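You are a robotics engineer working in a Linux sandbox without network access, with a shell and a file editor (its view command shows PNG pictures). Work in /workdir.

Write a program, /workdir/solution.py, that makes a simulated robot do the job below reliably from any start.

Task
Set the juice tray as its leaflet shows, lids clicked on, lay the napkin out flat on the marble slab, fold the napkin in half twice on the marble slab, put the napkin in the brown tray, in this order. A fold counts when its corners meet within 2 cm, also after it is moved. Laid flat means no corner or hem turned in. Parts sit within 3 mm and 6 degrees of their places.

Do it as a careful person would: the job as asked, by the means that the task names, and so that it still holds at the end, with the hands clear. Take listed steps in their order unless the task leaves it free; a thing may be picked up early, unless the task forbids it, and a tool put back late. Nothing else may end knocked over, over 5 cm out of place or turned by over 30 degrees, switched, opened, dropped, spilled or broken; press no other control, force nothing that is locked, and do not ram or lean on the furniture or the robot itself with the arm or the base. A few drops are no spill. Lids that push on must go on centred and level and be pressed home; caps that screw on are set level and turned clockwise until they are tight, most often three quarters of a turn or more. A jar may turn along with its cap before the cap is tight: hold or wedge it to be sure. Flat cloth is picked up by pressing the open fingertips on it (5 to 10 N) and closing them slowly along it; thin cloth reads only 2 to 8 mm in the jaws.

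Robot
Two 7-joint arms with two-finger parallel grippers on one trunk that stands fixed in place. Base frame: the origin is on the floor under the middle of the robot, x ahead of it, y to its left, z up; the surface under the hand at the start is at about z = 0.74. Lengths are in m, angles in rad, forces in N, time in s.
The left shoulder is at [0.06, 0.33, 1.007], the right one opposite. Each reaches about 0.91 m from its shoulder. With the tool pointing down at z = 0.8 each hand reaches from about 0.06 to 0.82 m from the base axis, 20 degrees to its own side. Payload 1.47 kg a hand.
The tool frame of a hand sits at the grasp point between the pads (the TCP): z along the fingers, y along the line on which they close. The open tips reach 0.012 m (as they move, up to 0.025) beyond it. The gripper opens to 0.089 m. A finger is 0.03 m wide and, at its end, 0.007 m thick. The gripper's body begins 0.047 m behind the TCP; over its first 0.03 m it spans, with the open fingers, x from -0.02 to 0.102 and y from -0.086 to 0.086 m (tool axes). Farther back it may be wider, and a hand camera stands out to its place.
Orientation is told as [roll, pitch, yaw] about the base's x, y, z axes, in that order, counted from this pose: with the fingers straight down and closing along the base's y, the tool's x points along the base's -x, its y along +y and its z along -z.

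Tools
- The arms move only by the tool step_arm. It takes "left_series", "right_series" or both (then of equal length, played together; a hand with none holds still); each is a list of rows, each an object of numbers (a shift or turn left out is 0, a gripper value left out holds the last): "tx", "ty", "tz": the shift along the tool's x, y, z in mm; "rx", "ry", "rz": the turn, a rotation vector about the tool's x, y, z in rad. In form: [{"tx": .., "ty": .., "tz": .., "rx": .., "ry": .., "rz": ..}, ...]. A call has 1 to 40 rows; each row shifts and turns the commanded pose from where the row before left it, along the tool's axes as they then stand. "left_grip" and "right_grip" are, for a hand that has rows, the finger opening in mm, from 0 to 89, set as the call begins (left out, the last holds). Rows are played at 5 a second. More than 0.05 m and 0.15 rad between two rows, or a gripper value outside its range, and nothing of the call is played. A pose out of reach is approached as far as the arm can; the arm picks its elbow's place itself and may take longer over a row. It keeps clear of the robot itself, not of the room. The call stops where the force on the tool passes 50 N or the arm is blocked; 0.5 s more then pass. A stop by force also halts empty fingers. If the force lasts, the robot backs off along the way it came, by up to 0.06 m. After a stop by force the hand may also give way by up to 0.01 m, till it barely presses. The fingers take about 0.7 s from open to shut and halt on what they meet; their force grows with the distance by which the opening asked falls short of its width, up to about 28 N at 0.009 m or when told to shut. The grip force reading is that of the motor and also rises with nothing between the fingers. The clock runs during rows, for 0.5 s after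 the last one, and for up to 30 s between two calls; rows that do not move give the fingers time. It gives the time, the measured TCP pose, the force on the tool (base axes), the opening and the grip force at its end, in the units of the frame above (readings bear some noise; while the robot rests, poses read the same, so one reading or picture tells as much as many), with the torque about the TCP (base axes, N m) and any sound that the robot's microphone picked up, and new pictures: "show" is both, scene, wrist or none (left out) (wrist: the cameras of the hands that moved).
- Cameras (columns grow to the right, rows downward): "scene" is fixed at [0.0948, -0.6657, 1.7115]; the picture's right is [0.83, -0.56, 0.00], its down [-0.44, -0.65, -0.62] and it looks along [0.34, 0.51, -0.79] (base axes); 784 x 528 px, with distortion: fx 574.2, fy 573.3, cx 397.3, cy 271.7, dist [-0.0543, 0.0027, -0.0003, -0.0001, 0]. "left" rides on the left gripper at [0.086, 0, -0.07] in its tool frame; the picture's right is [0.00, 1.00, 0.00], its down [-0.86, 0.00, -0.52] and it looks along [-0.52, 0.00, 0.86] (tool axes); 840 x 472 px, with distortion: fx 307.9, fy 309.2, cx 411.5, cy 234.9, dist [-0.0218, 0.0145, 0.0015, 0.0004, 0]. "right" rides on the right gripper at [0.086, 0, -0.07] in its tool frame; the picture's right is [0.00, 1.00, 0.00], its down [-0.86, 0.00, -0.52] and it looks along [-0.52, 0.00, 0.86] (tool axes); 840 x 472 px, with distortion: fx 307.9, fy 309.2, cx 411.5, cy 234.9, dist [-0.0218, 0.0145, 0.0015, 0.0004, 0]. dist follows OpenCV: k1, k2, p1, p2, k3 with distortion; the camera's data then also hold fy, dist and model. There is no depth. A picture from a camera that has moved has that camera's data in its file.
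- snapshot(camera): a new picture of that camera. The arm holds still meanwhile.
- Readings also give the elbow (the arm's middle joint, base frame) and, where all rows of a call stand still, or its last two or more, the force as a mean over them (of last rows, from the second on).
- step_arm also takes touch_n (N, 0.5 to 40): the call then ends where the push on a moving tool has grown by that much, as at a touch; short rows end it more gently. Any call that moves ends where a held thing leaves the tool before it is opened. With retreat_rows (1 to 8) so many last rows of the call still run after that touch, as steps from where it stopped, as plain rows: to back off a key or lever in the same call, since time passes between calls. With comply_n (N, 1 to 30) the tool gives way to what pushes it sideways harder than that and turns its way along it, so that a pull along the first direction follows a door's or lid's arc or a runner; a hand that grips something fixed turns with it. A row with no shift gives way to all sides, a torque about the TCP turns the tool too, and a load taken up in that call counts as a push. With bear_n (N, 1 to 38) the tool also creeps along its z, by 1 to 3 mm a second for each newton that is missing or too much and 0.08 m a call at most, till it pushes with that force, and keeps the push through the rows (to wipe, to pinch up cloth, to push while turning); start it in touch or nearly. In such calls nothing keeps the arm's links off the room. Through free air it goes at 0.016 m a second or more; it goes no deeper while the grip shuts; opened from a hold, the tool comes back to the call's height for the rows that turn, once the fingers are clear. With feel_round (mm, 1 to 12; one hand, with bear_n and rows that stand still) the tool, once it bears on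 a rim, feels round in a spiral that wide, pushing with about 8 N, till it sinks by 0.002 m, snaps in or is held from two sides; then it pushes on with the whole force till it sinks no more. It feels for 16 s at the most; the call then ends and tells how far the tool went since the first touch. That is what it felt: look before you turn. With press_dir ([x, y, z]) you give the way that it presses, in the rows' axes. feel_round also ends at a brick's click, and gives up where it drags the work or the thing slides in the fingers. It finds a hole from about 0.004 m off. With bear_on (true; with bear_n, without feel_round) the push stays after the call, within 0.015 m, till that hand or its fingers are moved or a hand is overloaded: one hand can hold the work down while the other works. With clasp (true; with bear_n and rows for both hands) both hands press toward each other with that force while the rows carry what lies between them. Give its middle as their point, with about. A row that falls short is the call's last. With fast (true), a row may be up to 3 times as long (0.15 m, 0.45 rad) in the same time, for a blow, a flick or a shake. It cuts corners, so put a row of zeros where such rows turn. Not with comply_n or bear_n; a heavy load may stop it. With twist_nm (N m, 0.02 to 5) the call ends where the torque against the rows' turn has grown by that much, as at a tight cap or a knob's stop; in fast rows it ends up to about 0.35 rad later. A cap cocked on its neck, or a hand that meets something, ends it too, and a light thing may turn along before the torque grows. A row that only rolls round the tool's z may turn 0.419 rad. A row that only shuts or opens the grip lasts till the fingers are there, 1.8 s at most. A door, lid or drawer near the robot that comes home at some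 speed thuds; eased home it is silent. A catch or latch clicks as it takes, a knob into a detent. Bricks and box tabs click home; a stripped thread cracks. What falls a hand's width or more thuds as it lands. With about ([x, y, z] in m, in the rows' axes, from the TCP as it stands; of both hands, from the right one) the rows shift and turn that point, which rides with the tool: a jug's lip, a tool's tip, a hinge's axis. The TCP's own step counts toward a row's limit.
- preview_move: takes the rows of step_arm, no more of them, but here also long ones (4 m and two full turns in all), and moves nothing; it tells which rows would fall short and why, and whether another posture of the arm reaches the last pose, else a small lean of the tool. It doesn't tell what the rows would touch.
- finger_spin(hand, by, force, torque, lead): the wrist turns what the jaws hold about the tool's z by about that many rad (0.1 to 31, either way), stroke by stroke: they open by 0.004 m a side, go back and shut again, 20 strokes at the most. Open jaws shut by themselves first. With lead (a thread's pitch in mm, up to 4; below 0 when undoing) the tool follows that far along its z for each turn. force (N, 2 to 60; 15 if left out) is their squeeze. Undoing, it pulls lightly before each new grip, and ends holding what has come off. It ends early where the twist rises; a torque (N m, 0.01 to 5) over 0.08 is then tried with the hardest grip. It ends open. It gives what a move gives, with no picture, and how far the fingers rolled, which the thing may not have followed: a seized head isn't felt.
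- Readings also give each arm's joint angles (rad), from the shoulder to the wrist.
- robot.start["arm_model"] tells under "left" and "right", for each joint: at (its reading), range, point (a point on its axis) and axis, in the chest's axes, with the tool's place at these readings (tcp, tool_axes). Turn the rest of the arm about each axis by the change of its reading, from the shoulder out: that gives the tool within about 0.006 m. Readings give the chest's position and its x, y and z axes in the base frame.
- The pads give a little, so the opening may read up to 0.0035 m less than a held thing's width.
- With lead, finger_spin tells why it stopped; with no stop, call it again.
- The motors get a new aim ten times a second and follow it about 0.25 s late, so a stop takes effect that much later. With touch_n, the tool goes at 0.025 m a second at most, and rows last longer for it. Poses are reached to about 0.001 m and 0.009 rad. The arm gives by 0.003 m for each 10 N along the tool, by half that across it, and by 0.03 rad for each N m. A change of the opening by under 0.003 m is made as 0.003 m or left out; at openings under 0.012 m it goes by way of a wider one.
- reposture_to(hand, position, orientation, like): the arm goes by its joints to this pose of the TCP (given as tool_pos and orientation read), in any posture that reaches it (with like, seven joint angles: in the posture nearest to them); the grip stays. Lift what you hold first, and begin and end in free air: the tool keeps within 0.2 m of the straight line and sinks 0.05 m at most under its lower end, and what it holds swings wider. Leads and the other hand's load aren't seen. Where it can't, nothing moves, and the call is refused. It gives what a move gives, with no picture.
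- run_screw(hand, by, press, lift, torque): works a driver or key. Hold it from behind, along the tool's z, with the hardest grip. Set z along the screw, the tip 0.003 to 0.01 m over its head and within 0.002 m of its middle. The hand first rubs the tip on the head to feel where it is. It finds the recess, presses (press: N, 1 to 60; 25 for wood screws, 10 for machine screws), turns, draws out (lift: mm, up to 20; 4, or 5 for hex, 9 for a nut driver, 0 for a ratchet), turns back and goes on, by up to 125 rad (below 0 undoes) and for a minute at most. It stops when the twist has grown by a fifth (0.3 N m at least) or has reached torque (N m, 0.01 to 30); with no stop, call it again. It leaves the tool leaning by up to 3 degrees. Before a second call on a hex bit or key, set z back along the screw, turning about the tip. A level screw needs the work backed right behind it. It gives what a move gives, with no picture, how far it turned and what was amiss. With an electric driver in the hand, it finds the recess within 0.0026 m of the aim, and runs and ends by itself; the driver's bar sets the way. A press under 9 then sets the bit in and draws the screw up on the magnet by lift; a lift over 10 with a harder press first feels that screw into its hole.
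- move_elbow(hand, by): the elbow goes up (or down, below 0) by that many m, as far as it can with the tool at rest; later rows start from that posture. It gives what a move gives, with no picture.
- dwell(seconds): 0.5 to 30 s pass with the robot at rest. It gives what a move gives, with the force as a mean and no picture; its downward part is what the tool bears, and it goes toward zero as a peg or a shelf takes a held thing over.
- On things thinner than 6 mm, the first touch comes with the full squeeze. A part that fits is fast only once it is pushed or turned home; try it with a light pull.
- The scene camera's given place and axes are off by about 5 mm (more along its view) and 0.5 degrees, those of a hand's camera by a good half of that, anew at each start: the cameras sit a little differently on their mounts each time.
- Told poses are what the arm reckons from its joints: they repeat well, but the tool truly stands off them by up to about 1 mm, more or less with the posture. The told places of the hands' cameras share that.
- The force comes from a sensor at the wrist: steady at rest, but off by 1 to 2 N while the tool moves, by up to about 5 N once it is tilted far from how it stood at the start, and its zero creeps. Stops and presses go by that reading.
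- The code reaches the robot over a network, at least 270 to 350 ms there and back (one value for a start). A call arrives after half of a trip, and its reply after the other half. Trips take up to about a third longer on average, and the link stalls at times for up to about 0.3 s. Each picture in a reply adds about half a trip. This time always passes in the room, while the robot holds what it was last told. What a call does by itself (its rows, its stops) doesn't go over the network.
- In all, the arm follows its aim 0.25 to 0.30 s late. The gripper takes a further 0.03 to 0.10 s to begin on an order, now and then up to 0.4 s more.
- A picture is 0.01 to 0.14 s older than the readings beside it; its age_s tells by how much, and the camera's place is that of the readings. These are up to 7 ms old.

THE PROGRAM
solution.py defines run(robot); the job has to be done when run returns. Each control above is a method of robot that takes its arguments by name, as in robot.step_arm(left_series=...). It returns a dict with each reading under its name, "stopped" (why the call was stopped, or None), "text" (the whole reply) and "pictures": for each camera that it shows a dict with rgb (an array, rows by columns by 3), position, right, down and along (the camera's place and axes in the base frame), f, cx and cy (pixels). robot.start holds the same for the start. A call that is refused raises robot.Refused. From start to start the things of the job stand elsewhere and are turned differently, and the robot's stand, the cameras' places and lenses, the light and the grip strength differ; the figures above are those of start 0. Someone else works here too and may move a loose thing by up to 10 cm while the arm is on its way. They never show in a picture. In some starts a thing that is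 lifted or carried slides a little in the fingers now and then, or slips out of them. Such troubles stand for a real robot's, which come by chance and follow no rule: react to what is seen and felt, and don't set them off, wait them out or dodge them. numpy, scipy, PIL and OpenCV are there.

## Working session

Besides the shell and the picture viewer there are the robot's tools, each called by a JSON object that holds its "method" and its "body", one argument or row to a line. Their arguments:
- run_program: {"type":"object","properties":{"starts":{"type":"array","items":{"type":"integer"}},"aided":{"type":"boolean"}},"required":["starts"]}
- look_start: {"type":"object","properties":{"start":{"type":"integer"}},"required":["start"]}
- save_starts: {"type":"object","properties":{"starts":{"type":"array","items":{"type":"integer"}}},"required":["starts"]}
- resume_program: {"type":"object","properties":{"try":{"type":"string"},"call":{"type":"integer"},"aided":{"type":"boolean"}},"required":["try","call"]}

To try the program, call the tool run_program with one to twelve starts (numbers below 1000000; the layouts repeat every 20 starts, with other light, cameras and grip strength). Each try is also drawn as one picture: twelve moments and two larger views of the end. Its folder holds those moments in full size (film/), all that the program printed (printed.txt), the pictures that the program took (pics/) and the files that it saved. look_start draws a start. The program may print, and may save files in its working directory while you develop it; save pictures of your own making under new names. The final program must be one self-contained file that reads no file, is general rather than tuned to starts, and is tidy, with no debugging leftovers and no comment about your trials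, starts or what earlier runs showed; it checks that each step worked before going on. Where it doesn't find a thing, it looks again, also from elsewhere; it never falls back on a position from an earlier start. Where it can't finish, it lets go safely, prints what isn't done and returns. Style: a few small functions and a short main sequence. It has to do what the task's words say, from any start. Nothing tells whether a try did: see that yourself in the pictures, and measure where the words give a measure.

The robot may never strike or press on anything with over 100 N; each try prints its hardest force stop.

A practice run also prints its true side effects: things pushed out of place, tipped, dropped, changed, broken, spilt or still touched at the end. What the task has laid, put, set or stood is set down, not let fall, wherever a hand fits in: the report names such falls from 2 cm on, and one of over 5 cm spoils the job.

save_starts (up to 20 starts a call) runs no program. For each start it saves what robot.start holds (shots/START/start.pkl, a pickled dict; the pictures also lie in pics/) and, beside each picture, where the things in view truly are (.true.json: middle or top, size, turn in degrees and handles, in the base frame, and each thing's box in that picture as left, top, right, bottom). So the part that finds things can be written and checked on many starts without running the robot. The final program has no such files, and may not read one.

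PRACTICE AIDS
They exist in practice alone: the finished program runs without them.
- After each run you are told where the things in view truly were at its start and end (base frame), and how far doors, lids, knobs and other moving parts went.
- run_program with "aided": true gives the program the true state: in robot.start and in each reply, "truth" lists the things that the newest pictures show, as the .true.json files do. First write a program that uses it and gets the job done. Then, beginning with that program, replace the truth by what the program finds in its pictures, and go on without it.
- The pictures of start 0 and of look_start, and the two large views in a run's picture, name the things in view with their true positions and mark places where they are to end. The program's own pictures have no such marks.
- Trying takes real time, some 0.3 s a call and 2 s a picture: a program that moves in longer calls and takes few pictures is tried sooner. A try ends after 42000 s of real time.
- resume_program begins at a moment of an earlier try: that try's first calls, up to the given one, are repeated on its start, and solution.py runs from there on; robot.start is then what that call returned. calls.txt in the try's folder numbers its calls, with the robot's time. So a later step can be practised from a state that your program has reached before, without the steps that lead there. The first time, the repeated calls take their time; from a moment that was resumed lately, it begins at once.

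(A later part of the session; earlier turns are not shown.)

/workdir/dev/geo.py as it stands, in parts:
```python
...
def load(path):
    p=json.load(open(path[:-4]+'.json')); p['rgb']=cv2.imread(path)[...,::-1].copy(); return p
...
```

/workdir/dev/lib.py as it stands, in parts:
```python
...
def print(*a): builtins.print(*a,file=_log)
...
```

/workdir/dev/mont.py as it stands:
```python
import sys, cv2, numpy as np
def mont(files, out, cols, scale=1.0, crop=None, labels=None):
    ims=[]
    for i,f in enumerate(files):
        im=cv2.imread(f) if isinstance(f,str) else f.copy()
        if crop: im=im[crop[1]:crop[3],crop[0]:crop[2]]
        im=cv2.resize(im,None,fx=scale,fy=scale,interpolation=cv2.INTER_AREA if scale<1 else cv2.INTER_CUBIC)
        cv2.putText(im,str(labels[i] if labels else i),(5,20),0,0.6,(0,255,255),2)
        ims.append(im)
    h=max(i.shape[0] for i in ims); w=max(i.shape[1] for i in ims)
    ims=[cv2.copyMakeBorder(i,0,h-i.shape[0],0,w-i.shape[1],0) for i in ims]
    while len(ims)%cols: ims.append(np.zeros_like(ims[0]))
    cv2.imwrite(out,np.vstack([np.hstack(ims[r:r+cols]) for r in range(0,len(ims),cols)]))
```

```bash
cd /workdir; cat dev/core.py dev/calib.py
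```

```text
import cv2
import numpy as np
from scipy import ndimage
from scipy.optimize import least_squares
from scipy.spatial.transform import Rotation

TABLE = 0.74
TIP = 0.025                       # nearly shut fingertips beyond the TCP
SHOULDER = {"left": np.array([0.06, 0.33]), "right": np.array([0.06, -0.33])}
FINGERS_DOWN = np.diag([-1.0, 1.0, -1.0])


class Trouble(Exception):
    """A step that could not be done."""


# ---------------------------------------------------------------- geometry

def vec(*values):
    return np.array(values, float)


def at(xy, z):
    return vec(xy[0], xy[1], z)


def unit(v):
    return v / np.linalg.norm(v)


def heading(v):
    return np.arctan2(v[1], v[0])


def towards(angle):
    return vec(np.cos(angle), np.sin(angle))


def wrap(angle):
    return (angle + np.pi) % (2 * np.pi) - np.pi


def turned(rotvec):
    return Rotation.from_rotvec(rotvec).as_matrix()


def frame(yaw, lean=(0, 0)):
    """Tool axes for a yaw, with the fingers leaning along the level vector lean (rad)."""
    return turned([lean[1], -lean[0], 0]) @ turned([0, 0, yaw]) @ FINGERS_DOWN


def yaw_and_lean(axes):
    sideways = np.linalg.norm(axes[:2, 2])
    lean = axes[:2, 2] * np.arctan2(sideways, -axes[2, 2]) / max(sideways, 1e-9)
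    return heading(-(turned([-lean[1], lean[0], 0]) @ axes)[:, 0]), lean


def wrist_turn(hand, position, yaw):
    """The yaw counted from the arm's own direction; the wrist cannot pass through 0."""
    return (yaw - heading(position[:2] - SHOULDER[hand])) % (2 * np.pi)


class View:
    """A hand camera's picture, with its told pose corrected by fix (shift, rotation vector)."""

    def __init__(self, picture, fix):
        told = np.array([picture["right"], picture["down"], picture["along"]]).T
        self.picture, self.rgb = picture, picture["rgb"]
        self.origin = np.array(picture["position"]) + told @ fix[:3]
        self.axes = told @ turned(fix[3:])
        self.lens = np.array([[picture["f"], 0, picture["cx"]], [0, picture["fy"], picture["cy"]], [0, 0, 1]])
        self.dist = np.array(picture["dist"], float)

    def pixels(self, points):
        local = (np.asarray(points) - self.origin) @ self.axes
        x, y = np.moveaxis(local[..., :2] / np.maximum(local[..., 2:], 1e-3), -1, 0)
        k1, k2, p1, p2, k3 = self.dist
        r2 = np.minimum(x * x + y * y, 4.0)
        gain = 1 + r2 * (k1 + r2 * (k2 + r2 * k3))
        bent = np.stack([x * gain + 2 * p1 * x * y + p2 * (r2 + 2 * x * x),
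                         y * gain + 2 * p2 * x * y + p1 * (r2 + 2 * y * y)], -1)
        return bent * np.diag(self.lens)[:2] + self.lens[:2, 2]

    def rays(self, pixels):
        flat = cv2.undistortPoints(np.array(pixels, float).reshape(-1, 1, 2), self.lens, self.dist)[:, 0]
        return np.c_[flat, np.ones(len(flat))] @ self.axes.T

    def on_plane(self, pixels, z):
        rays = self.rays(pixels)
        return self.origin[:2] + rays[:, :2] * ((z - self.origin[2]) / rays[:, 2:])

    def sample(self, image, points):
        uv = self.pixels(points).astype(np.float32)
        return cv2.remap(image, uv[..., 0], uv[..., 1], cv2.INTER_LINEAR)


class Grid:
    """A level square of cells; rows run along x and columns along y."""

    def __init__(self, centre, half, z, cell=0.001):
        self.corner, self.cell, self.z = np.array(centre[:2]) - half, cell, z
        count = int(2 * half / cell)
        self.points = self.place(np.stack(np.meshgrid(np.arange(count), np.arange(count)), -1))

    def place(self, column_row):
        xy = self.corner + np.asarray(column_row, float)[..., ::-1] * self.cell
        return np.concatenate([xy, np.full(xy.shape[:-1] + (1,), self.z)], -1)


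# ---------------------------------------------------------------- the robot

class Rig:
    """Keeps the commanded pose and the camera correction of both hands."""

    def __init__(self, robot):
        self.robot, self.state = robot, robot.start
        self.aim = {hand: self.pose(hand) for hand in SHOULDER}
        self.fix = {hand: np.zeros(6) for hand in SHOULDER}

    def pose(self, hand):
        axes = Rotation.from_euler("xyz", self.state[hand + "_orientation"]).as_matrix() @ FINGERS_DOWN
        return np.array(self.state[hand + "_tool_pos"]), axes

    def width(self, hand):
        return self.state[hand + "_grip_width"]

    def force(self, hand):
        return np.array(self.state[hand + "_force"])

    def rows(self, paths, step):
        """Cuts the hands' ways into rows of equal number."""
        rows = {hand: [] for hand in paths}
        now = {hand: self.aim[hand] for hand in paths}
        for goals in zip(*paths.values()):
            legs = {hand: (position - now[hand][0], Rotation.from_matrix(now[hand][1].T @ axes).as_rotvec())
                    for hand, (position, axes) in zip(paths, goals)}
            count = int(max(max(np.linalg.norm(shift) / step, np.linalg.norm(turn) / 0.14)
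                            for shift, turn in legs.values()) - 1e-6) + 1
            for hand, (shift, turn) in legs.items():
                for i in range(count):
                    local = (now[hand][1] @ turned(turn * i / count)).T @ shift
                    values = np.r_[local * 1000, turn] / count
                    rows[hand].append(dict(zip(("tx", "ty", "tz", "rx", "ry", "rz"), values.tolist())))
            now = dict(zip(paths, goals))
        return rows

    def move(self, paths, grip=None, step=0.045, hold=0, **options):
        """Leads hands through lists of (position, axes); tells whether they got to the end."""
        rows = {hand: series + [{"tx": 0.0}] * hold for hand, series in self.rows(paths, step).items()}
        grips = {} if grip is None else {hand + "_grip": float(np.clip(grip * 1000, 0, 89)) for hand in paths}
        for first in range(0, len(next(iter(rows.values()))), 40):
            series = {hand + "_series": rows[hand][first:first + 40] for hand in paths}
            self.state = self.robot.step_arm(**series, **grips, **options)
            cut = self.state["stopped"] or any("out of reach" in key for key in self.state)
            if cut:
                break
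        for hand, path in paths.items():
            (position, axes), (wanted, wanted_axes) = self.pose(hand), path[-1]
            free = np.linalg.norm(self.force(hand)) < 4
            astray = cut or "bear_n" in options or free and np.linalg.norm(position - wanted) > 0.002
            turned_away = cut or free and np.linalg.norm(axes - wanted_axes) > 0.02
            self.aim[hand] = position if astray else wanted, axes if turned_away else wanted_axes
        return not cut

    def shift(self, hands, by=(0, 0, 0), **options):
        return self.move({hand: [(self.aim[hand][0] + by, self.aim[hand][1])] for hand in hands}, **options)

    def way(self, hand, position, yaw, lean=(0, 0), count=12):
        """A straight way on which the wrist turns the way round that its joint allows."""
        start, axes = self.aim[hand]
        start_yaw, start_lean = yaw_and_lean(axes)
        turns = wrist_turn(hand, start, start_yaw), wrist_turn(hand, position, yaw)
        poses = []
        for s in np.linspace(0, 1, count + 1)[1:]:
            here = start + s * (position - start)
            here_yaw = heading(here[:2] - SHOULDER[hand]) + turns[0] + s * (turns[1] - turns[0])
            poses.append((here, frame(here_yaw, start_lean + s * (np.array(lean) - start_lean))))
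        return poses

    def go(self, hand, position, yaw, lean=(0, 0), **options):
        return self.move({hand: self.way(hand, position, yaw, lean, 4)}, **options)

    def reposture(self, hand, position, yaw):
        """Goes by the joints to an upright pose, with the elbow up and the wrist not flipped."""
        like = [-heading(position[:2] - SHOULDER[hand]), 0, 0, 2, 0, 1.2, wrist_turn(hand, position, yaw) - np.pi]
        self.state = self.robot.reposture_to(hand=hand, position=position.tolist(),
                                             orientation=[0, 0, float(wrap(yaw))], like=[float(a) for a in like])
        self.aim[hand] = position, frame(yaw)

    def look(self, hand):
        return View(self.robot.snapshot(camera=hand)["pictures"][hand], self.fix[hand])
from core import *

def steep_cells(view, grid, limit=0.85):
    """Cells of a grid that the view shows from well above."""
    u, v = np.moveaxis(view.pixels(grid.points), -1, 0)
    height, width = view.rgb.shape[:2]
    off = np.linalg.norm(grid.points[..., :2] - view.origin[:2], axis=-1)
    return (u > 2) & (u < width - 3) & (v > 2) & (v < 0.6 * height) & (off < np.tan(limit) * (view.origin[2] - grid.z))

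def veins(view, grid):
    """The marble's pattern seen from straight above, and where it is seen."""
    top = view.sample(view.rgb, grid.points).astype(np.float32) + 1
    grey = np.log(top.mean(-1))
    pale = (top.min(-1) > 0.72 * top.max(-1)) & (top.mean(-1) > 50) & steep_cells(view, grid)
    pattern = cv2.GaussianBlur(grey, (0, 0), 1.3) - cv2.GaussianBlur(grey, (0, 0), 6)
    return np.clip(128 + 900 * pattern, 0, 255).astype(np.uint8), ndimage.binary_erosion(pale, iterations=14)

def fit_camera(pictures, centre):
    """The correction of a camera's mount that makes several pictures of the marble agree."""
    fix, grid = np.zeros(6), Grid(centre, 0.22, TABLE)
    for _ in range(3):
        views = [View(picture, fix) for picture in pictures]
        maps = [veins(view, grid) for view in views]
        pairs = []
        for i, j in zip(*np.triu_indices(len(views), 1)):
            (first, seen), (second, also) = maps[i], maps[j]
            spots = cv2.goodFeaturesToTrack(first, 120, 0.03, 9, mask=(seen & also).astype(np.uint8), blockSize=11)
            if spots is None:
                continue
            found, good, _ = cv2.calcOpticalFlowPyrLK(first, second, spots, None, winSize=(31, 31), maxLevel=2)
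            back = cv2.calcOpticalFlowPyrLK(second, first, found, None, winSize=(31, 31), maxLevel=2)[0]
            good = (good[:, 0] == 1) & (np.linalg.norm(back - spots, axis=-1)[:, 0] < 0.5)
            if good.any():
                pairs.append((i, j, views[i].pixels(grid.place(spots[good, 0])), views[j].pixels(grid.place(found[good, 0]))))

        def misfit(trial):
            views = [View(picture, trial) for picture in pictures]
            gaps = [(views[i].on_plane(a, TABLE) - views[j].on_plane(b, TABLE)).ravel() for i, j, a, b in pairs]
            return np.concatenate(gaps + [trial * vec(0.05, 0.05, 0.05, 0.02, 0.02, 0.02)]) * 1000

        result = least_squares(misfit, fix, loss="soft_l1", f_scale=0.4, x_scale=0.003)
        fix = result.x
    return fix
```

```bash
cd /workdir; cat dev/asm.py; cat dev/dbg.py; cat solution.py
```

```text
from dbg import *
H='right'
def tipped(tip,yaw,lean=(0,0)):
    R=frame(yaw,lean); return tip-TIP*R[:,2],R
# boxes of the hand: x from, x to, half width (added to half the opening or absolute), height over the tips
def clearance(tip,yaw,opening,things,wall):
    boxes=[(-0.017,0.017,opening/2+0.012,0.0),(-0.02,0.02,opening/2+0.042,0.03),(-0.02,0.102,0.086,0.07),(-0.042,0.11,0.086,0.1)]
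    ex,ey=-towards(yaw),towards(yaw+np.pi/2); room=0.035
    for x0,x1,half,rise in boxes:
        for xy,r,top in things:
            if top+0.006>tip[2]+rise:
                d=xy-tip[:2]; room=min(room,np.hypot(max(x0-d@ex,d@ex-x1,0),max(abs(d@ey)-half,0))-r)
        far=tip[0]+max(x0*ex[0],x1*ex[0])+half*abs(ey[0])
        room=min(room,wall+0.7*(tip[2]+rise-TABLE)-far)
    return room
def best_yaw(rig,tip,opening,things,wall):
    out=tip[:2]-SHOULDER[H]; near=np.linalg.norm(out)<0.235
    now=wrist_turn(H,rig.aim[H][0],yaw_and_lean(rig.aim[H][1])[0])
    turns=[np.pi] if near else np.arange(0.45,5.9,0.13)
    t=max(turns,key=lambda t:clearance(tip,heading(out)+t,opening,things,wall)-0.001*abs(t-now))
    room=clearance(tip,heading(out)+t,opening,things,wall)
    if room<0.012: log('   TIGHT',round(t,2),mm(room))
    return heading(out)+t
PART={'shaker':(0.015,0.054,0.032,0.055),'cup':(0.027,0.085,0.055,0.08),'lid':(0.029,0.028,0.0155,0.045),'straw':(0.004,0.153,0.125,0.032)}
NAMES={'shaker':'white spice shaker','orange cup':'orange juice cup','green cup':'green juice cup','orange lid':'orange cup lid','green lid':'green cup lid'}
class World:
    def __init__(s,spy): s.spy=spy; s.straws=[np.array(t['centre']) for t in spy.truth.get('steel straw',[])]
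    def true(s,name):
        if name.endswith('straw'):
            for t in s.spy.truth.get('steel straw',[]):
                c=np.array(t['centre'])
                if len(s.straws)<2 and all(np.linalg.norm(c-o)>0.02 for o in s.straws): s.straws.append(c)
            k=int(name[0]); t=min(s.spy.truth['steel straw'],key=lambda t:np.linalg.norm(np.array(t['centre'][:2])-s.straws[k][:2]))
            return t
        return s.spy.truth[NAMES[name]][0]
    def xy(s,name): return np.array(s.true(name)['centre'][:2])
    def things(s,but):
        o=[(s.xy(n),PART[n.split()[-1]][0],s.true(n)['foot_top_z'][1]) for n in NAMES if n!=but]
        return o+[(c[:2],0.004,0.897) for k,c in enumerate(s.straws) if f'{k} straw'!=but]
    def rings(s):
        t=[t for t in s.spy.truth['brown tray'] if 'centre' in t]
        if t: s.tray=t[0]
        a=np.radians(s.tray['yaw']+90); c=np.array(s.tray['centre'][:2])
        return [c+d*towards(a)-0.1025*towards(a+np.pi/2) for d in (-0.067,0,0.067)]
def snap(rig,tag):
    rig.robot.tag='_'+tag.replace(' ',''); return rig.look(H)
def over(rig,xy,yaw,z=0.94):
    p=at(xy+0.07*towards(yaw),z); rig.go(H,p,yaw)
class Lost(Exception): pass
def held(rig,w,name,tag):
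    if name.endswith('straw'): w.straws[int(name[0])]=rig.pose(H)[0]
    snap(rig,tag+name); t=w.true(name); log('   held',name,tag,mm(np.array(t['centre'])-rig.pose(H)[0]),'tilt',t['tilt'],'w',mm(rig.width(H),1))
def check(rig,w,name,tag):
    if rig.width(H)<0.004:
        log('   SLIPPED',name,tag,mm(rig.pose(H)[0])); rig.shift([H],(0,0,max(0.99-rig.aim[H][0][2],0.01)),grip=0.089,hold=5); p=rig.aim[H][0]
        for yaw in (1.57,3.14,4.71):
            rig.go(H,at(p[:2]+0.04*towards(yaw),1.0),yaw); snap(rig,'fallen'+name)
        if 'straw' in name: log('   fell',rig.robot.truth['steel straw'])
        else: t=w.true(name); log('   fell',t['centre'],t['tilt'],t['foot_top_z'])
        raise Lost
def settle(rig,p,R):
    rig.move({H:[(p,R)]}); q,A=rig.pose(H); rig.aim[H]=q,A; rig.move({H:[(p,R)]}); log('   settle',mm(q-p,1),mm(rig.pose(H)[0]-p,1),mm(Rotation.from_matrix(R.T@A).as_rotvec()),mm(Rotation.from_matrix(R.T@rig.pose(H)[1]).as_rotvec()))
def pick(rig,w,name,wall):
    r,top,grip,opening=PART[name.split()[-1]]
    for k in range(4):
        xy=w.xy(name); tip=at(xy,TABLE+grip); yaw=best_yaw(rig,tip,opening,w.things(name),wall)
        out=xy-SHOULDER[H]; lean=-unit(out)*max(0.235-np.linalg.norm(out),0)/0.29; tip[2]+=0.015*np.linalg.norm(lean)
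        rig.go(H,at(xy+0.02*towards(yaw)*(not lean.any()),max(0.935,TABLE+top+0.06)),yaw,lean,grip=0.089); snap(rig,'over'+name)
        if np.linalg.norm(w.xy(name)-xy)>0.002: log('   MOVED',name,mm(w.xy(name)-xy)); continue
        rig.move({H:[tipped(at(xy,0.915),yaw,lean),tipped(at(xy,TABLE+top+0.012),yaw,lean)]},grip=opening); snap(rig,'near'+name)
        if np.linalg.norm(w.xy(name)-xy)>0.002: log('   MOVED late',name,mm(w.xy(name)-xy)); rig.shift([H],(0,0,0.94-rig.aim[H][0][2])); continue
        break
    rig.move({H:[tipped(tip,yaw,lean)]},touch_n=6)
    rig.shift([H],grip=0,hold=2)
    if rig.width(H)<0.004: log('   MISSED')
    return np.linalg.norm(lean)
def bring(rig,w,name,xy,z,lean,wall,gap):
    r,top,grip,opening=PART[name.split()[-1]]; hang=grip-(0.008 if 'straw' in name else 0)
    tip=at(xy,z+hang+0.015*lean); yaw=best_yaw(rig,tip,opening,w.things(name),wall); L=-lean*towards(yaw+np.pi)
    p,R=tipped(tip,yaw,L); a=rig.aim[H][0]; high=max(z+gap,0.782,0.81 if 'straw' in name else 0)+hang
    for q,rr,t in w.things(name):
        d=min(np.linalg.norm(a[:2]+s*(p-a)[:2]-q) for s in np.linspace(0,1,30))-rr
        high=max(high,t+0.02+hang if d<r+0.012 else t-0.02 if d<0.075 else t-0.06 if d<0.14 else 0)
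    rig.move({H:[(at(a,high+TIP),rig.aim[H][1])]},step=0.025); check(rig,w,name,'up')
    rig.move({H:rig.way(H,at(p,high+TIP),yaw,L,4)},step=0.025); check(rig,w,name,'across')
    settle(rig,p+vec(0,0,gap),R); check(rig,w,name,'low'); held(rig,w,name,'low')
    return p,R,opening
def leave(rig,w,name,opening):
    rig.shift([H],grip=min(rig.width(H)+0.02,0.089),hold=1); rig.shift([H],(0,0,max(0.94-rig.aim[H][0][2],0.05)))
    snap(rig,'left'+name); t=w.true(name); log('   left',name,mm(t['centre']),t['tilt'],t['foot_top_z']); return t['tilt']<5
def part(rig,w,name,wall,k,c):
    if 'lid' in name:
        lean=pick(rig,w,name,wall); p,R,o=bring(rig,w,name,w.xy(c+' cup'),0.825,lean,wall,0.022)
        rig.move({H:[(p-vec(0,0,0.003),R)]},touch_n=4,step=0.003); log('   touch',mm(rig.pose(H)[0]-p,1)); check(rig,w,name,'down')
        for f in (12,24,38):
            rig.shift([H],hold=8,bear_n=f,comply_n=2); log('   press',f,mm(rig.pose(H)[0]-p,1),rig.force(H),rig.state.get('heard'))
            if rig.state.get('heard'): break
        else:
            rig.shift([H],(0,0,-0.003),step=0.001); log('   press+',mm(rig.pose(H)[0]-p,1),rig.force(H),rig.state.get('heard'))
        rig.shift([H],(0,0,0.0003*rig.force(H)[2]))
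    elif 'straw' in name:
        lean=pick(rig,w,name,wall); p,R,o=bring(rig,w,name,w.xy(c+' lid'),0.75,lean,wall,0.125)
        rig.move({H:[(p-vec(0,0,0.006),R)]},touch_n=4,step=0.005); log('   down',mm(rig.pose(H)[0]-p,1)); check(rig,w,name,'down')
    else:
        lean=pick(rig,w,name,wall); p,R,o=bring(rig,w,name,w.rings()[k],0.746,lean,wall,0.034)
        rig.move({H:[(p-vec(0,0,0.005),R)]},touch_n=4,step=0.005); log('   down',mm(rig.pose(H)[0]-p,1),'ring',mm(w.rings()[k],1)); check(rig,w,name,'down')
    return leave(rig,w,name,o)
def assemble(rig,spy):
    w=World(spy); wall=spy.truth['marble slab'][0]['top'][0]+0.245; bad=set()
    over(rig,w.rings()[1],1.57); snap(rig,'rings'); over(rig,w.rings()[1],4.71); snap(rig,'rings'); w.true('0 straw')
    for name,k,c in (('shaker',1,'white'),('orange cup',0,'orange'),('green cup',2,'green'),('orange lid',0,'orange'),('green lid',0,'green'),('0 straw',0,'orange'),('1 straw',0,'green')):
        for again in range(2):
            if c in bad: break
            try:
                if not part(rig,w,name,wall,k,c): bad.add(c)
                break
            except Lost:
                if 'straw' in name or w.true(name)['tilt']>4 or w.true(name)['foot_top_z'][0]>0.741: bad.add(c)
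def aimed(target,yaw,height,tilt=0.35):
    return at(np.array(target[:2])+towards(yaw)*(0.086-(height+0.07)*np.tan(tilt)),TABLE+height)
def survey(rig,spy):
    rig.go('left',vec(0.3,0.5,1.05),3.0)
    for yaw,h,T in [(1.57,0.2,(0.43,0.15)),(3.0,0.25,(0.40,0.12)),(4.4,0.2,(0.40,0.1))]:
        rig.go(H,aimed(T,yaw,h),yaw); snap(rig,'marble')
    for x,y,yaw in [(0.42,0.0,4.71),(0.44,-0.25,4.71),(0.44,-0.42,1.57),(0.42,-0.15,1.57)]:
        rig.go(H,vec(x,y,1.08),yaw); snap(rig,'survey')
import builtins, time, os, json, pickle, numpy as np, cv2
import core
from core import *
np.set_printoptions(precision=4,suppress=True,linewidth=200)
_log=open('log.txt','a',buffering=1)
def log(*a): builtins.print(*a,file=_log)
def mm(v,d=0):
    v=np.round(np.array(v,float)*1000,d)
    return str((v.astype(int) if d==0 else v).tolist()).replace(' ','')
def variant(tag):
    k=0
    while True:
        try: os.mkdir(f'/tmp/var_{tag}_{k}'); log('VARIANT',k); return k
        except FileExistsError: k+=1
class Spy:
    """wraps robot: logs calls, keeps truth"""
    def __init__(s,robot,verbose=True):
        s.r=robot; s.start=robot.start; s.Refused=robot.Refused; s.n=0; s.t0=time.time(); s.truth={}; s.keep(robot.start); s.verbose=verbose; s.tag=''; s.np=0; s.last=robot.start
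    def keep(s,st):
        if st.get('truth'):
            names={t['name'] for t in st['truth']}
            for n in names: s.truth[n]=[t for t in st['truth'] if t['name']==n]
    def __getattr__(s,name):
        f=getattr(s.r,name)
        def call(**kw):
            st=f(**kw); s.n+=1; s.keep(st)
            if name=='snapshot':
                s.np+=1; p=st['pictures'][kw['camera']]; fn=f"p{s.np:02d}_{kw['camera'][0]}{s.tag}"
                pickle.dump({**p,'rgb':cv2.imencode('.jpg',p['rgb'][...,::-1],[1,97])[1],'truth':st.get('truth')},open(fn+'.pkl','wb'))
                if s.verbose: log(f'[{s.n}] pic',fn)
            elif 'time' in st:
                s.last=st
                hs=[h for h in ('left','right') if h+'_series' in kw or kw.get('hand')==h]
                o=f"[{s.n}] t={st['time']:.0f} "+' '.join(f"{k}={v}" for k,v in kw.items() if not k.endswith('_series') and not k.endswith('_grip'))
                for h in hs: o+=f" |{h[0]} {mm(st[h+'_tool_pos'])} F{np.round(st[h+'_force'],1).tolist()} w{st[h+'_grip_width']*1000:.1f} g{st[h+'_grasp_force']:.0f}"+(f" FLIP{np.round(st[h+'_joint angles'],1).tolist()}" if st[h+'_joint angles'][5]<0.1 or abs(st[h+'_joint angles'][4])>1.5 or abs(st[h+"_joint angles"][2])>2.9 else '')
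                ex={k:v for k,v in st.items() if k not in ('text','truth','pictures','time','stopped') and not k.startswith(('left_','right_','chest','left joints','right joints','stopped in'))}
                if s.verbose or ex or (st['stopped'] and 'touch_n' not in kw): log(o,(st['stopped'] or '')[:70],str(ex)[:160] if ex else '',f'W{time.time()-s.t0:.0f}')
            return st
        return call
    def nap(s,tag=''):
        n=s.truth['napkin'][0]; log('   napkin',tag,mm(n['own_corners']),'open',n['lies_open'],'top',n['top_z']); return np.array(n['own_corners'])
def loadpic(fn):
    p=pickle.load(open(fn,'rb')); p['rgb']=cv2.imdecode(p['rgb'],1)[...,::-1].copy(); return p
import sys; sys.path.insert(0,'/workdir/dev')
from asm import *
def run(robot):
    spy=Spy(robot,False); rig=Rig(spy)
    survey(rig,spy); assemble(rig,spy)
```

```bash
cd /workdir; cat dev/cl.py; cat runs/023_start0/solution.py; cat runs/024_start0/solution.py
```

```text
from dbg import *
BOTH=('left','right')
def reaching(hand, tip, yaw, lean=(0, 0)):
    """The pose that puts the fingertips there, leaning out or in as far as the arm needs."""
    out = unit(tip[:2] - SHOULDER[hand])
    for extra in sorted(np.arange(-0.5, 1.0, 0.025), key=abs):
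        axes = frame(yaw, np.array(lean) + extra * out)
        wrist = tip - 0.289 * axes[:, 2] - at(SHOULDER[hand], 1.007)
        if np.linalg.norm(wrist) < 0.69 and np.linalg.norm(wrist[:2]) > 0.215:
            break
    return tip - TIP * axes[:, 2], axes
def tip_of(rig,h): return rig.aim[h][0]+TIP*rig.aim[h][1][:,2]
def stt(rig,hs): return ' '.join(f"{h[0]}:w{rig.width(h)*1000:.1f},g{rig.state[h+'_grasp_force']:.0f},z{rig.pose(h)[0][2]*1000:.0f},F{rig.force(h)[2]:.1f}" for h in hs)+f" t{rig.state['time']:.1f}"
def reach_of_tips(w): return 0.025-0.013*(max(w-0.02,0)/0.069)**2.2
def pinch(rig,tg,w=0.05,f=8,lift=0.02,mid=0.0045,z=0.0):
    """tg: hand -> (xy,yaw); hands are above already"""
    low=TABLE+z+0.006-(0.025-reach_of_tips(w))
    rig.move({h:[reaching(h,at(p,low+0.03),y),reaching(h,at(p,low),y)] for h,(p,y) in tg.items()},grip=w)
    rig.shift(tg,hold=3,bear_n=f); o=stt(rig,tg)
    weak=list(tg)
    for k in range(3):
        rig.shift(weak,grip=mid if k==0 else max(rig.width(h) for h in weak)+0.004,bear_n=f if k==0 else 3,hold=2); o+=' | '+stt(rig,weak)
        rig.shift(weak,grip=0,hold=1); o+=' | '+stt(rig,weak)
        weak=[h for h in tg if rig.state[h+'_grasp_force']<15 or rig.width(h)>0.008]
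        if not weak: break
    rig.shift(tg,(0,0,lift),step=0.01); log(f'[{rig.robot.n}] pinch',w,f,o,'|',stt(rig,tg))
    for h in tg: rig.aim[h]=(rig.pose(h)[0],rig.aim[h][1])
    return [rig.width(h) for h in tg]
def above(rig,h,p,yaw,z=0.12,**kw):
    P,R=reaching(h,at(p,TABLE+z),yaw); rig.go(h,P,yaw,yaw_and_lean(R)[1],**kw)
def toplook(rig,spy,S,tag=''):
    rig.go('left',at(S[:2]+vec(0.0,-0.05),TABLE+0.2),4.71,(0,0.35),grip=0.089); spy.tag='_'+tag; v=rig.look('left'); spy.tag=''; spy.nap(tag); return v

def gaps(c,tag):
    d=lambda i,j: mm(c[i,:2]-c[j,:2])
    log('   gaps',tag,'0-3',d(0,3),'1-2',d(1,2),'0-1',d(0,1),'3-2',d(3,2),'max',mm(max(np.linalg.norm(a-b) for a in c for b in c)))
def drag(rig,tg,f=3,step=0.01):
    """tg: hand -> (xy, yaw, shift xy)"""
    rig.move({h:[reaching(h,at(p,TABLE+0.04),y),reaching(h,at(p,TABLE+0.005),y)] for h,(p,y,d) in tg.items()},grip=0.02)
    rig.shift(tg,hold=5,bear_n=f); o=stt(rig,tg)
    rig.move({h:[(rig.aim[h][0]+at(d,0),rig.aim[h][1])] for h,(p,y,d) in tg.items()},step=step,bear_n=f)
    log('drag',o,'|',stt(rig,tg),[rig.force(h) for h in tg])
    rig.shift(tg,(0,0,0.04))
def lowest(axes,w): return 0.015*abs(axes[2,0])+(w/2+0.007)*abs(axes[2,1])
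def fold1(rig,spy,S,c,w=0.06,f=8,inset=0.028,xr=None,dx=0):
    L=(c[0]+c[3])/2; Rr=(c[1]+c[2])/2; u=unit(L-Rr); L=L-inset*u+vec(dx,0); Rr=Rr+inset*u+vec(dx,0); a=heading(u); half=np.linalg.norm(L-Rr)/2
    above(rig,'left',L,a+np.pi,0.06); above(rig,'right',Rr,a,0.06)
    pinch(rig,{'left':(L,a+np.pi),'right':(Rr,a)},w,f)
    X=np.clip(0.36,S[0]-0.14,S[0])+w/2; H=0.1435-w/2
    def hem(x,h,lean=0): return {'left':reaching('left',vec(x,S[1]+half,TABLE+h),4.712,(lean,0)),'right':reaching('right',vec(x,S[1]-half,TABLE+h),1.571,(lean,0))}
    def path(pts):
        ps=[hem(*q) for q in pts]; return {h:[q[h] for q in ps] for h in BOTH}
    rig.move(path([(L[0],H+0.02),(X+0.2,H+0.025)]),step=0.025,hold=3); gaps(spy.nap(),'hang')
    rig.move(path([(X+0.18,H,0),(X+0.14,H-0.018,0.05),(X+0.09,H-0.035,0.15),(X+0.04,0.045,0.35),(X,0.014,0.55)]),step=0.02)
    rig.shift(BOTH,grip=0.02,hold=1)
    rig.move(path([(X-0.035,0.032,0.55),(X-0.035,0.1,0.3)]),step=0.02)
    above(rig,'right',S+vec(-0.1,-0.4),1.57,0.22)
    toplook(rig,spy,S,'fold1'); c=spy.nap(); gaps(c,'fold1'); log('call',spy.n); return c[:,:2]
def fold2(rig,spy,S,c,w=0.07,f=8,dy=0,dx=-0.066,edge=False):
    h='left'; L=(c[0]+c[3])/2; Rr=(c[1]+c[2])/2; u=unit(L-Rr); a=heading(u)+np.pi/2
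    p=(L+Rr)/2+dx*vec(u[1],-u[0])+dy*u
    above(rig,h,p,a,0.06); pinch(rig,{h:(p,a)},w,f,z=0.003)
    Y=S[1]-0.08+w/2; H=0.1435-w/2
    P=lambda y,z,l=0: reaching(h,vec(p[0],y,TABLE+z),3.1416,(0,l))
    rig.move({h:[P(p[1],H+0.05)]},step=0.025,hold=3); gaps(spy.nap(),'hang'); log(stt(rig,[h]))
    if edge:
        E=S[1]+0.24
        rig.move({h:[P(E+0.07,H+0.05),P(E+0.07,0.045),P(E-0.05,0.04,0.3),P(Y+0.03,0.035,0.4),P(Y,0.016,0.45)]},step=0.025)
    else:
        rig.move({h:[P(Y+0.25,H+0.05)]},step=0.025,hold=3)
        rig.move({h:[P(Y+0.22,H+0.015),P(Y+0.16,H-0.015,0.05),P(Y+0.09,H-0.04,0.15),P(Y+0.04,0.04,0.35),P(Y,0.016,0.45)]},step=0.02)
    gaps(spy.nap(),'laid')
    rig.shift([h],grip=0.02,hold=1)
    rig.move({h:[P(Y-0.035,0.05,0.4),P(Y-0.035,0.1,0.2)]},step=0.02)
    toplook(rig,spy,S,'fold2'); c=spy.nap(); gaps(c,'fold2'); log('call',spy.n); return c[:,:2]

def transfer(rig,spy,S,c,mode,w=0.055,f=8,IN=0.042):
    h='left'; T=S+vec(0.08,-0.31); C=c.mean(0); F=TABLE+0.006
    if mode=='corner':
        d=unit(vec(1,1)); p=C-IN*d; a=2.356
        above(rig,h,p,a,0.06); pinch(rig,{h:(p,a)},w,f,z=0.005)
        H=0.193-IN-w/2+0.005
        P=lambda s,z,l=0: reaching(h,at(T+s*d,F+z),a,l*-d)
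        rig.move({h:[reaching(h,at(p,TABLE+H+0.05),a),P(-0.11,H+0.04)]},step=0.025,hold=3); gaps(spy.nap(),'hang')
        e=0.097-IN
        rig.move({h:[P(-0.1,H+0.005),P(-0.06,H-0.02),P(-0.02,H-0.05),P(e,0.03)]},step=0.02); gaps(spy.nap(),'laid')
        rig.shift([h],at(0.02*d,0),grip=0.05,step=0.01)
    else:
        p=C+{'centre':vec(-0.068,-0.068),'side':vec(-0.03,-0.068)}[mode]; a=3.1416
        above(rig,h,p,a,0.06); pinch(rig,{h:(p,a)},w,f,z=0.005)
        q=T+p-C+0.068
        rig.move({h:[reaching(h,at(p,TABLE+0.14),a),reaching(h,at(q+vec(-0.06*(mode=='side'),0),TABLE+0.14),a)]},step=0.025,hold=3); gaps(spy.nap(),'hang')
        rig.move({h:[reaching(h,at(q+vec(-0.05*(mode=='side'),0),F+0.09),a),reaching(h,at(q,F+0.015),a)]},step=0.015)
        rig.shift([h],grip=0.06,hold=2)
    rig.shift([h],(0,0,0.08))
    rig.go(h,at(T+vec(-0.08,0.05),TABLE+0.18),4.71,(0.2,0),grip=0.089); rig.look(h); gaps(spy.nap(),'tray')

def park(rig,h):
    s=1 if h=='left' else -1
    rig.go(h,vec(0.3,s*0.55,1.03),np.pi-s*0.6)
def tipped(tip,yaw,lean):
    R=frame(yaw,lean); return tip-TIP*R[:,2],R
def slide(rig,h,p,yaw,d,w=0.089,f=3,turn=0):
    low=TABLE+0.008-(0.025-reach_of_tips(w))
    above(rig,h,p,yaw,0.06,grip=w); rig.move({h:[reaching(h,at(p,low),yaw)]})
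    rig.shift([h],hold=5,bear_n=f); o=stt(rig,[h])
    rig.move({h:[(rig.aim[h][0]+at(d,0),turned([0,0,turn])@rig.aim[h][1])]},step=0.012,bear_n=f); log('slide',o,'|',stt(rig,[h]),rig.force(h))
    rig.shift([h],(0,0,0.05))
def page(rig,spy,S,c,dx=0.045,over=0.035,end_lean=0.9,top=0.075):
    h='left'; E=S[1]+0.24; L=(c[0]+c[3])/2; Rr=(c[1]+c[2])/2
    if L[1]<E: slide(rig,h,L+vec(-0.068,-0.06),4.712,vec(0,E+over-L[1]),w=0.075)
    rig.shift([h],(0,0,0.1)); rig.reposture(h,vec(0.42,0.3,1.0),4.0)
    rig.go(h,at((L[0]-0.068,E-0.13),TABLE+0.2),4.71,(0,0.35),grip=0.089); spy.tag='_over'; rig.look(h); c=spy.nap('over'); gaps(c,'over'); c=c[:,:2]
    L=(c[0]+c[3])/2; Rr=(c[1]+c[2])/2; x=L[0]-dx
    rig.go(h,vec(x,E+0.06,TABLE+0.12),np.pi,(0,-0.6))
    P=lambda y,z,l,x=x: tipped(vec(x,y,TABLE+z),np.pi,(0,l))
    rig.move({h:[P(E+0.07,0.0,-1.5),P(E+0.008,0.002,-1.5)]},grip=0.06); spy.tag='_at'; rig.look(h)
    rig.shift([h],grip=0.012,hold=1); rig.shift([h],grip=0,hold=2); log('grip',stt(rig,[h]),rig.force(h)); spy.nap('gripped'); rig.look(h)
    g=L[1]-(E+0.008); y0=E+0.008; y1=Rr[1]+g; x1=Rr[0]-dx
    pts=[(0.02,0.02,-1.2),(0.12,0.05,-0.8),(0.3,top,-0.3),(0.55,top,0.15),(0.8,0.05,0.55),(0.95,0.025,end_lean*0.9),(1,0.012,end_lean)]
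    rig.move({h:[P(y0+s*(y1-y0),z,l,x+s*(x1-x)) for s,z,l in pts]},step=0.02,touch_n=12); gaps(spy.nap('turned'),'turned'); log(stt(rig,[h]),rig.state['left_joint angles']); spy.tag='_turned'; rig.look(h)
    rig.shift([h],grip=0.012,hold=2)
    rig.move({h:[P(y1-0.035,0.016,end_lean,x1),P(y1-0.05,0.1,0.3,x1)]},step=0.015)
    toplook(rig,spy,S+vec(0,0.05),'fold2'); c=spy.nap(); gaps(c,'fold2'); log('call',spy.n); return c[:,:2]
def edge_take(rig,spy,x,E):
    h='left'; P=lambda y,z,l: tipped(vec(x,y,TABLE+z),np.pi,(0,l))
    rig.go(h,vec(x,E+0.06,TABLE+0.12),np.pi,(0,-0.6))
    rig.move({h:[P(E+0.07,-0.012,-1.65),P(E+0.002,-0.012,-1.65)]},grip=0.054); spy.tag='_at'; rig.look(h)
    rig.move({h:[P(E+0.008,-0.002,-1.65),P(E+0.012,0.02,-1.6)]},step=0.008); rig.look(h); spy.nap('scooped')
    rig.move({h:[P(E+0.012,0.008,-1.55)]},grip=0.012,hold=1); rig.shift([h],grip=0,hold=2); log('grip',stt(rig,[h]),rig.force(h)); gaps(spy.nap('gripped'),'gripped'); rig.look(h)
def to_tray(rig,spy,S,c,over=0.035,dx=0.045,lean=0.75):
    h='left'; E=S[1]+0.24; T=S+vec(0.08,-0.31); C=c.mean(0)+vec(-0.068,0.068)
    if c[0,1]>E: C=c.mean(0)+0.068
    else: slide(rig,h,C,4.712,vec(0,E+over-0.068-C[1]),w=0.075,turn=-np.pi)
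    rig.go(h,at((C[0],E-0.13),TABLE+0.2),4.71,(0,0.35),grip=0.089); spy.tag='_over'; rig.look(h); c=spy.nap('over'); gaps(c,'over'); c=c[:,:2].mean(0)
    x=c[0]+dx; edge_take(rig,spy,x,E); x1=T[0]-0.068+dx
    P=lambda x,y,z,l: tipped(vec(x,y,TABLE+z),np.pi,(0,l))
    rig.move({h:[P(x,E+0.008,0.03,-1.3),P(x,E-0.02,0.08,-0.8),P(x,E-0.06,0.17,-0.3),P(x1,T[1]-0.07,0.17,-0.3)]},step=0.025); gaps(spy.nap(),'hang'); spy.tag='_hang'; rig.look(h)
    rig.move({h:[P(x1,T[1]+y,z+0.006,l) for y,z,l in [(-0.065,0.115,-0.3),(-0.04,0.09,-0.45),(0,0.055,-0.65),(0.035,0.016,-lean)]]},step=0.015,touch_n=12); gaps(spy.nap(),'laid'); spy.tag='_laid'; rig.look(h)
    rig.shift([h],grip=rig.width(h)+0.014,hold=2); spy.nap('opened')
    rig.move({h:[P(x1,T[1]+0.07,0.035,-lean),P(x1,T[1]+0.09,0.1,-0.4)]},step=0.015)
    rig.go(h,at(T+vec(-0.05,0.1),TABLE+0.18),2.2,(0.2,-0.3),grip=0.089); spy.tag='_tray'; rig.look(h); gaps(spy.nap(),'tray')
import sys; sys.path.insert(0,'/workdir/dev')
from cl import *
def run(robot):
    spy=Spy(robot,False); rig=Rig(spy); var=variant('a23')
    S=np.array(spy.truth['marble slab'][0]['top'])[:2]; c=spy.nap()[:,:2]
    W=0.048; IN=0.036
    d=heading(c[2]-c[3])+0.75
    p=c[3]+IN*towards(d); yl=d+np.pi/2
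    above(rig,'left',p,yl)
    pinch(rig,{'left':(p,yl)},W)
    YL,YR=0.785,2.356
    rig.move({'left':[reaching('left',at(p,TABLE+0.05),yl),reaching('left',at(S+vec(-0.08,0.12),TABLE+0.05),YL)]},step=0.025)
    above(rig,'right',S+vec(0.0,-0.15),1.57,0.2); rig.look('right'); c=spy.nap()[:,:2]
    d=heading(c[1]-c[2])+0.75; p=c[2]+IN*towards(d); yr=d+np.pi/2
    above(rig,'right',p,yr)
    pinch(rig,{'right':(p,yr)},W)
    def hem(x,h,half,lean=0): return {'left':reaching('left',at(S+vec(x,half),TABLE+h),YL,(lean,-lean)),'right':reaching('right',at(S+vec(x,-half),TABLE+h),YR,(lean,lean))}
    def path(pts):
        ps=[hem(*q) for q in pts]; return {h:[q[h] for q in ps] for h in BOTH}
    rig.move(path([(-0.03,0.12,0.095),(0.05,0.22,0.095),(0.1,0.29,0.095),(0.19,0.29,0.095)]),step=0.025,hold=3); spy.nap()
    for half in (0.10,0.105,0.11):
        rig.move(path([(0.19,0.29,half)]),hold=2); t=(rig.force('right')-rig.force('left'))[1]/2; log(half,t)
        if t>1.2: break
    spy.nap('hang'); log('call',spy.n)
    lay=[(0.19,0.25,half),(0.14,0.225,half),(0.09,0.18,half),(0,0.08,half)]
    out={'left':vec(-1,1,0)*0.707,'right':vec(-1,-1,0)*0.707}
    if var==0:
        rig.move(path(lay+[(-0.05,0.035,half),(-0.08,0.015,half),(-0.085,0.005,half)]),step=0.02)
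        rig.shift(BOTH,hold=3,bear_n=3); spy.nap('down')
        for g in (0.017,0.034,0.05):
            rig.move({h:[(rig.aim[h][0]+0.01*out[h],rig.aim[h][1])] for h in BOTH},grip=g,step=0.005,bear_n=3); log(stt(rig,BOTH),rig.force('left'))
    else:
        lean=[0,0,0.35][var]
        rig.move(path(lay+[(-0.08,0.035,half,lean)]),step=0.02); spy.nap('down')
        rig.move({h:[(rig.aim[h][0]+0.03*out[h],rig.aim[h][1])] for h in BOTH},grip=0.05,step=0.01)
    rig.shift(BOTH,(0,0,0.08))
    above(rig,'right',S+vec(-0.1,-0.4),1.57,0.22)
    toplook(rig,spy,S,'flat')
import sys; sys.path.insert(0,'/workdir/dev')
from cl import *
def run(robot):
    spy=Spy(robot,False); rig=Rig(spy)
    S=np.array(spy.truth['marble slab'][0]['top'])[:2]; c=spy.nap()[:,:2]
    for k in range(2):
        L=c[0]+vec(-0.025,-0.03); R=c[1]+vec(-0.025,0.03)
        if k==0: above(rig,'left',L,4.712,0.06); above(rig,'right',R,1.571,0.06)
        drag(rig,{'left':(L,4.712,vec(0.035,0.01)),'right':(R,1.571,vec(0.035,0.004))}); c=spy.nap()[:,:2]
    above(rig,'right',S+vec(-0.1,-0.4),1.57,0.22)
    toplook(rig,spy,S,'flat')
```

```bash
cd /workdir; ls runs/039_start1 runs/039_start4; cat dev/pv.py; cat runs/039_start1/log.txt | cut -c1-200; nproc; free -g
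```

```text
runs/039_start1:
calls.txt
film
film.png
log.txt
p01_r_marble.pkl
p02_r_marble.pkl
p03_r_marble.pkl
p04_r_survey.pkl
p05_r_survey.pkl
p06_r_survey.pkl
p07_r_survey.pkl
p08_r_rings.pkl
p09_r_rings.pkl
p10_r_overshaker.pkl
p11_r_nearshaker.pkl
p12_r_lowshaker.pkl
p13_r_leftshaker.pkl
p14_r_overorangecup.pkl
p15_r_nearorangecup.pkl
p16_r_loworangecup.pkl
p17_r_leftorangecup.pkl
p18_r_overgreencup.pkl
p19_r_neargreencup.pkl
p20_r_lowgreencup.pkl
p21_r_leftgreencup.pkl
p22_r_overorangelid.pkl
p23_r_nearorangelid.pkl
p24_r_loworangelid.pkl
p25_r_leftorangelid.pkl
p26_r_overgreenlid.pkl
p27_r_neargreenlid.pkl
p28_r_lowgreenlid.pkl
p29_r_leftgreenlid.pkl
p30_r_over0straw.pkl
p31_r_near0straw.pkl
p32_r_low0straw.pkl
p33_r_left0straw.pkl
p34_r_over1straw.pkl
p35_r_near1straw.pkl
p36_r_low1straw.pkl
p37_r_left1straw.pkl
pics
printed.txt
solution.py

runs/039_start4:
calls.txt
film
film.png
log.txt
p01_r_marble.pkl
p02_r_marble.pkl
p03_r_marble.pkl
p04_r_survey.pkl
p05_r_survey.pkl
p06_r_survey.pkl
p07_r_survey.pkl
p08_r_rings.pkl
p09_r_rings.pkl
p10_r_overshaker.pkl
p11_r_nearshaker.pkl
p12_r_lowshaker.pkl
p13_r_leftshaker.pkl
p14_r_overorangecup.pkl
p15_r_nearorangecup.pkl
p16_r_loworangecup.pkl
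p17_r_leftorangecup.pkl
p18_r_overgreencup.pkl
p19_r_neargreencup.pkl
p20_r_lowgreencup.pkl
p21_r_leftgreencup.pkl
p22_r_overorangelid.pkl
p23_r_nearorangelid.pkl
p24_r_loworangelid.pkl
p25_r_leftorangelid.pkl
p26_r_overgreenlid.pkl
p27_r_neargreenlid.pkl
p28_r_fallengreenlid.pkl
p29_r_fallengreenlid.pkl
p30_r_fallengreenlid.pkl
p31_r_overgreenlid.pkl
p32_r_neargreenlid.pkl
p33_r_lowgreenlid.pkl
p34_r_leftgreenlid.pkl
p35_r_over0straw.pkl
p36_r_near0straw.pkl
p37_r_low0straw.pkl
p38_r_left0straw.pkl
p39_r_over1straw.pkl
p40_r_near1straw.pkl
p41_r_low1straw.pkl
p42_r_left1straw.pkl
pics
printed.txt
solution.py
# pv.py RUNGLOB PICGLOB cols scale  -> m1.png of pkl pictures
import sys,glob,pickle,cv2
from mont import mont
fs=[]
for r in sys.argv[1].split(','):
  for d in sorted(glob.glob('/workdir/runs/'+r+'*')):
    for g in sys.argv[2].split(','): fs+=sorted(glob.glob(d+'/'+g+'*.pkl'))
ims=[cv2.imdecode(pickle.load(open(f,'rb'))['rgb'],1) for f in fs]
mont(ims,'/workdir/dev/m1.png',int(sys.argv[3]),float(sys.argv[4]),labels=[f.split('/')[3]+' '+f.split('/')[4][:-4] for f in fs])
   settle [0.9,1.4,1.1] [-0.9,-0.4,0.1] [-4,-2,-4] [7,-2,4]
   held shaker low [1,-1,-31] tilt 1 w 29.6
   down [-0.7,-0.3,8.3] ring [545.0,-192.5]
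   left shaker [544,-192,773] 0 [0.746, 0.8]
   settle [-0.0,0.1,-0.1] [-0.4,0.2,-0.4] [-2,5,3] [1,-4,-5]
   held orange cup low [-1,-1,-38] tilt 0 w 53.1
   down [0.6,-0.3,0.4] ring [478.0,-192.5]
   left orange cup [478,-193,788] 0 [0.746, 0.831]
   settle [-1.1,-0.5,-0.3] [0.6,0.3,-0.0] [2,4,3] [2,4,3]
   held green cup low [0,-1,-38] tilt 0 w 52.5
   down [0.7,0.3,0.5] ring [612.0,-192.5]
   left green cup [612,-193,788] 0 [0.746, 0.831]
   settle [0.2,-0.1,-0.2] [0.2,0.0,-0.2] [4,2,-6] [3,2,3]
   held orange lid low [0,0,-27] tilt 0 w 21.2
   touch [0.4,0.4,2.3]
[77] t=137 bear_n=12 comply_n=2 |r [479,-193,866] F[-1.8, -1.1, 11.5] w21.2 g28  {'heard': 'snap'} W322
   press 12 [0.9,0.4,0.8] [-1.8 -1.1 11.5] snap
   left orange lid [479,-193,839] 0 [0.825, 0.853]
   settle [0.8,-0.1,-0.6] [0.0,-1.1,-0.7] [3,3,-1] [5,-2,4]
   held green lid low [0,-1,-27] tilt 0 w 21.6
   touch [-0.3,0.5,2.4]
   press 12 [0.9,0.7,2.1] [-1.7  0.4 11.8] None
[95] t=167 bear_n=24 comply_n=2 |r [612,-192,865] F[-1.8, 0.1, 23.4] w21.6 g28  {'heard': 'snap'} W409
   press 24 [0.2,0.9,-0.9] [-1.8  0.1 23.4] snap
   left green lid [612,-193,839] 0 [0.825, 0.853]
   settle [0.8,-0.1,0.4] [-0.1,0.5,-0.7] [0,0,0] [0,0,-2]
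   held 0 straw low [0,-1,-68] tilt 0 w 8.0
   down [0.1,0.3,-0.1]
   left 0 straw [478,-193,823] 0 [0.75, 0.895]
   settle [-0.3,0.2,0.4] [-0.3,0.2,0.4] [0,-2,-2] [0,-2,-2]
   held 1 straw low [0,-1,-69] tilt 0 w 8.0
   down [0.3,-0.2,0.2]
   left 1 straw [611,-194,822] 0 [0.75, 0.895]
2
               total        used        free      shared  buff/cache   available
Mem:               3           0           3           0           0           3
Swap:              0           0           0
```

```bash
cd /workdir/dev; python pv.py 039_start1 'p0[4-9]*' 2 1.0; python - <<'E'
import pickle
p=pickle.load(open('/workdir/runs/039_start1/p05_r_survey.pkl','rb'))
print({k:(v if k not in('rgb','truth') else '') for k,v in p.items()})
for t in p['truth']: print(t)
E
```

```text
{'position': array([ 0.4411, -0.1632,  1.1506]), 'right': array([1.    , 0.0027, 0.0025]), 'down': array([ 0.0011, -0.8559,  0.5172]), 'along': array([ 0.0035, -0.5172, -0.8559]), 'f': 307.9, 'cx': 411.5, 'cy': 234.9, 'fy': 309.2, 'dist': array([-0.0218,  0.0145,  0.0015,  0.0004,  0.    ]), 'model': 'radial', 'age_s': 0.08, 'rgb': '', 'truth': ''}
{'name': 'white spice shaker', 'centre': [0.394, -0.28, 0.767], 'size': [0.03, 0.03, 0.054], 'yaw': 161.0, 'tilt': 0, 'foot_top_z': [0.74, 0.794]}
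{'name': 'green juice cup', 'centre': [0.38, 0.045, 0.782], 'size': [0.054, 0.054, 0.085], 'yaw': -125.0, 'tilt': 0, 'foot_top_z': [0.74, 0.825]}
{'name': 'steel straw', 'centre': [0.456, -0.309, 0.82], 'size': [0.008, 0.008, 0.145], 'yaw': -117.0, 'tilt': 0, 'foot_top_z': [0.748, 0.893]}
{'name': 'orange juice cup', 'centre': [0.398, -0.06, 0.782], 'size': [0.054, 0.054, 0.085], 'yaw': -89.0, 'tilt': 0, 'foot_top_z': [0.74, 0.825]}
{'name': 'steel straw', 'centre': [0.496, -0.329, 0.82], 'size': [0.008, 0.008, 0.145], 'yaw': -117.0, 'tilt': 0, 'foot_top_z': [0.748, 0.893]}
{'name': 'green cup lid', 'centre': [0.326, -0.241, 0.754], 'size': [0.058, 0.058, 0.028], 'yaw': 178.0, 'tilt': 0, 'foot_top_z': [0.74, 0.768]}
{'name': 'orange cup lid', 'centre': [0.342, -0.15, 0.754], 'size': [0.058, 0.058, 0.028], 'yaw': 62.0, 'tilt': 0, 'foot_top_z': [0.74, 0.768]}
{'name': 'napkin', 'centre': [0.705, 0.302, 0.756], 'corners': [[0.601, 0.333, 0.741], [0.685, 0.165, 0.754], [0.748, 0.169, 0.741], [0.777, 0.391, 0.746]], 'top_z': 0.804, 'own_corners': [[0.777, 0.391, 0.746], [0.805, 0.328, 0.747], [0.748, 0.169, 0.741], [0.601, 0.333, 0.741]], 'lies_open': 0.36}
{'name': 'marble slab', 'top': [0.465, 0.275, 0.74], 'size': [0.34, 0.33], 'yaw': -90.0}
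{'name': 'brown tray', 'top': [0.545, -0.035, 0.746], 'size': [0.196, 0.196], 'yaw': -90.0}
{'name': 'steel straw holder', 'centre': [0.476, -0.319, 0.762], 'size': [0.044, 0.084, 0.045], 'yaw': -117.0, 'tilt': 0, 'foot_top_z': [0.74, 0.785]}
{'name': 'black pulp beaker', 'centre': [0.355, -0.372, 0.767], 'size': [0.054, 0.054, 0.055], 'yaw': -90.0, 'tilt': 0, 'foot_top_z': [0.74, 0.795]}
{'name': 'green pusher', 'centre': [0.52, -0.41, 0.781], 'size': [0.04, 0.04, 0.082], 'yaw': -90.0, 'tilt': 0, 'foot_top_z': [0.74, 0.822]}
{'name': 'green froth sieve', 'centre': [0.44, -0.405, 0.752], 'size': [0.056, 0.056, 0.025], 'yaw': -90.0, 'tilt': 0, 'foot_top_z': [0.74, 0.765]}
{'name': 'brown tray', 'centre': [0.545, -0.09, 0.751], 'size': [0.32, 0.21, 0.022], 'yaw': -90.0, 'tilt': 0, 'foot_top_z': [0.74, 0.762]}
{'name': 'clear shot beaker', 'centre': [0.355, -0.457, 0.767], 'size': [0.054, 0.054, 0.055], 'yaw': -90.0, 'tilt': 0, 'foot_top_z': [0.74, 0.795]}
```

View /workdir/dev/m1.png

```text
read_image /workdir/dev/m1.png failed: ret.returncode=1, ret.stderr=b'convert: the picture is 1680x5664 pixels; each side may be at most 4096\n'
```

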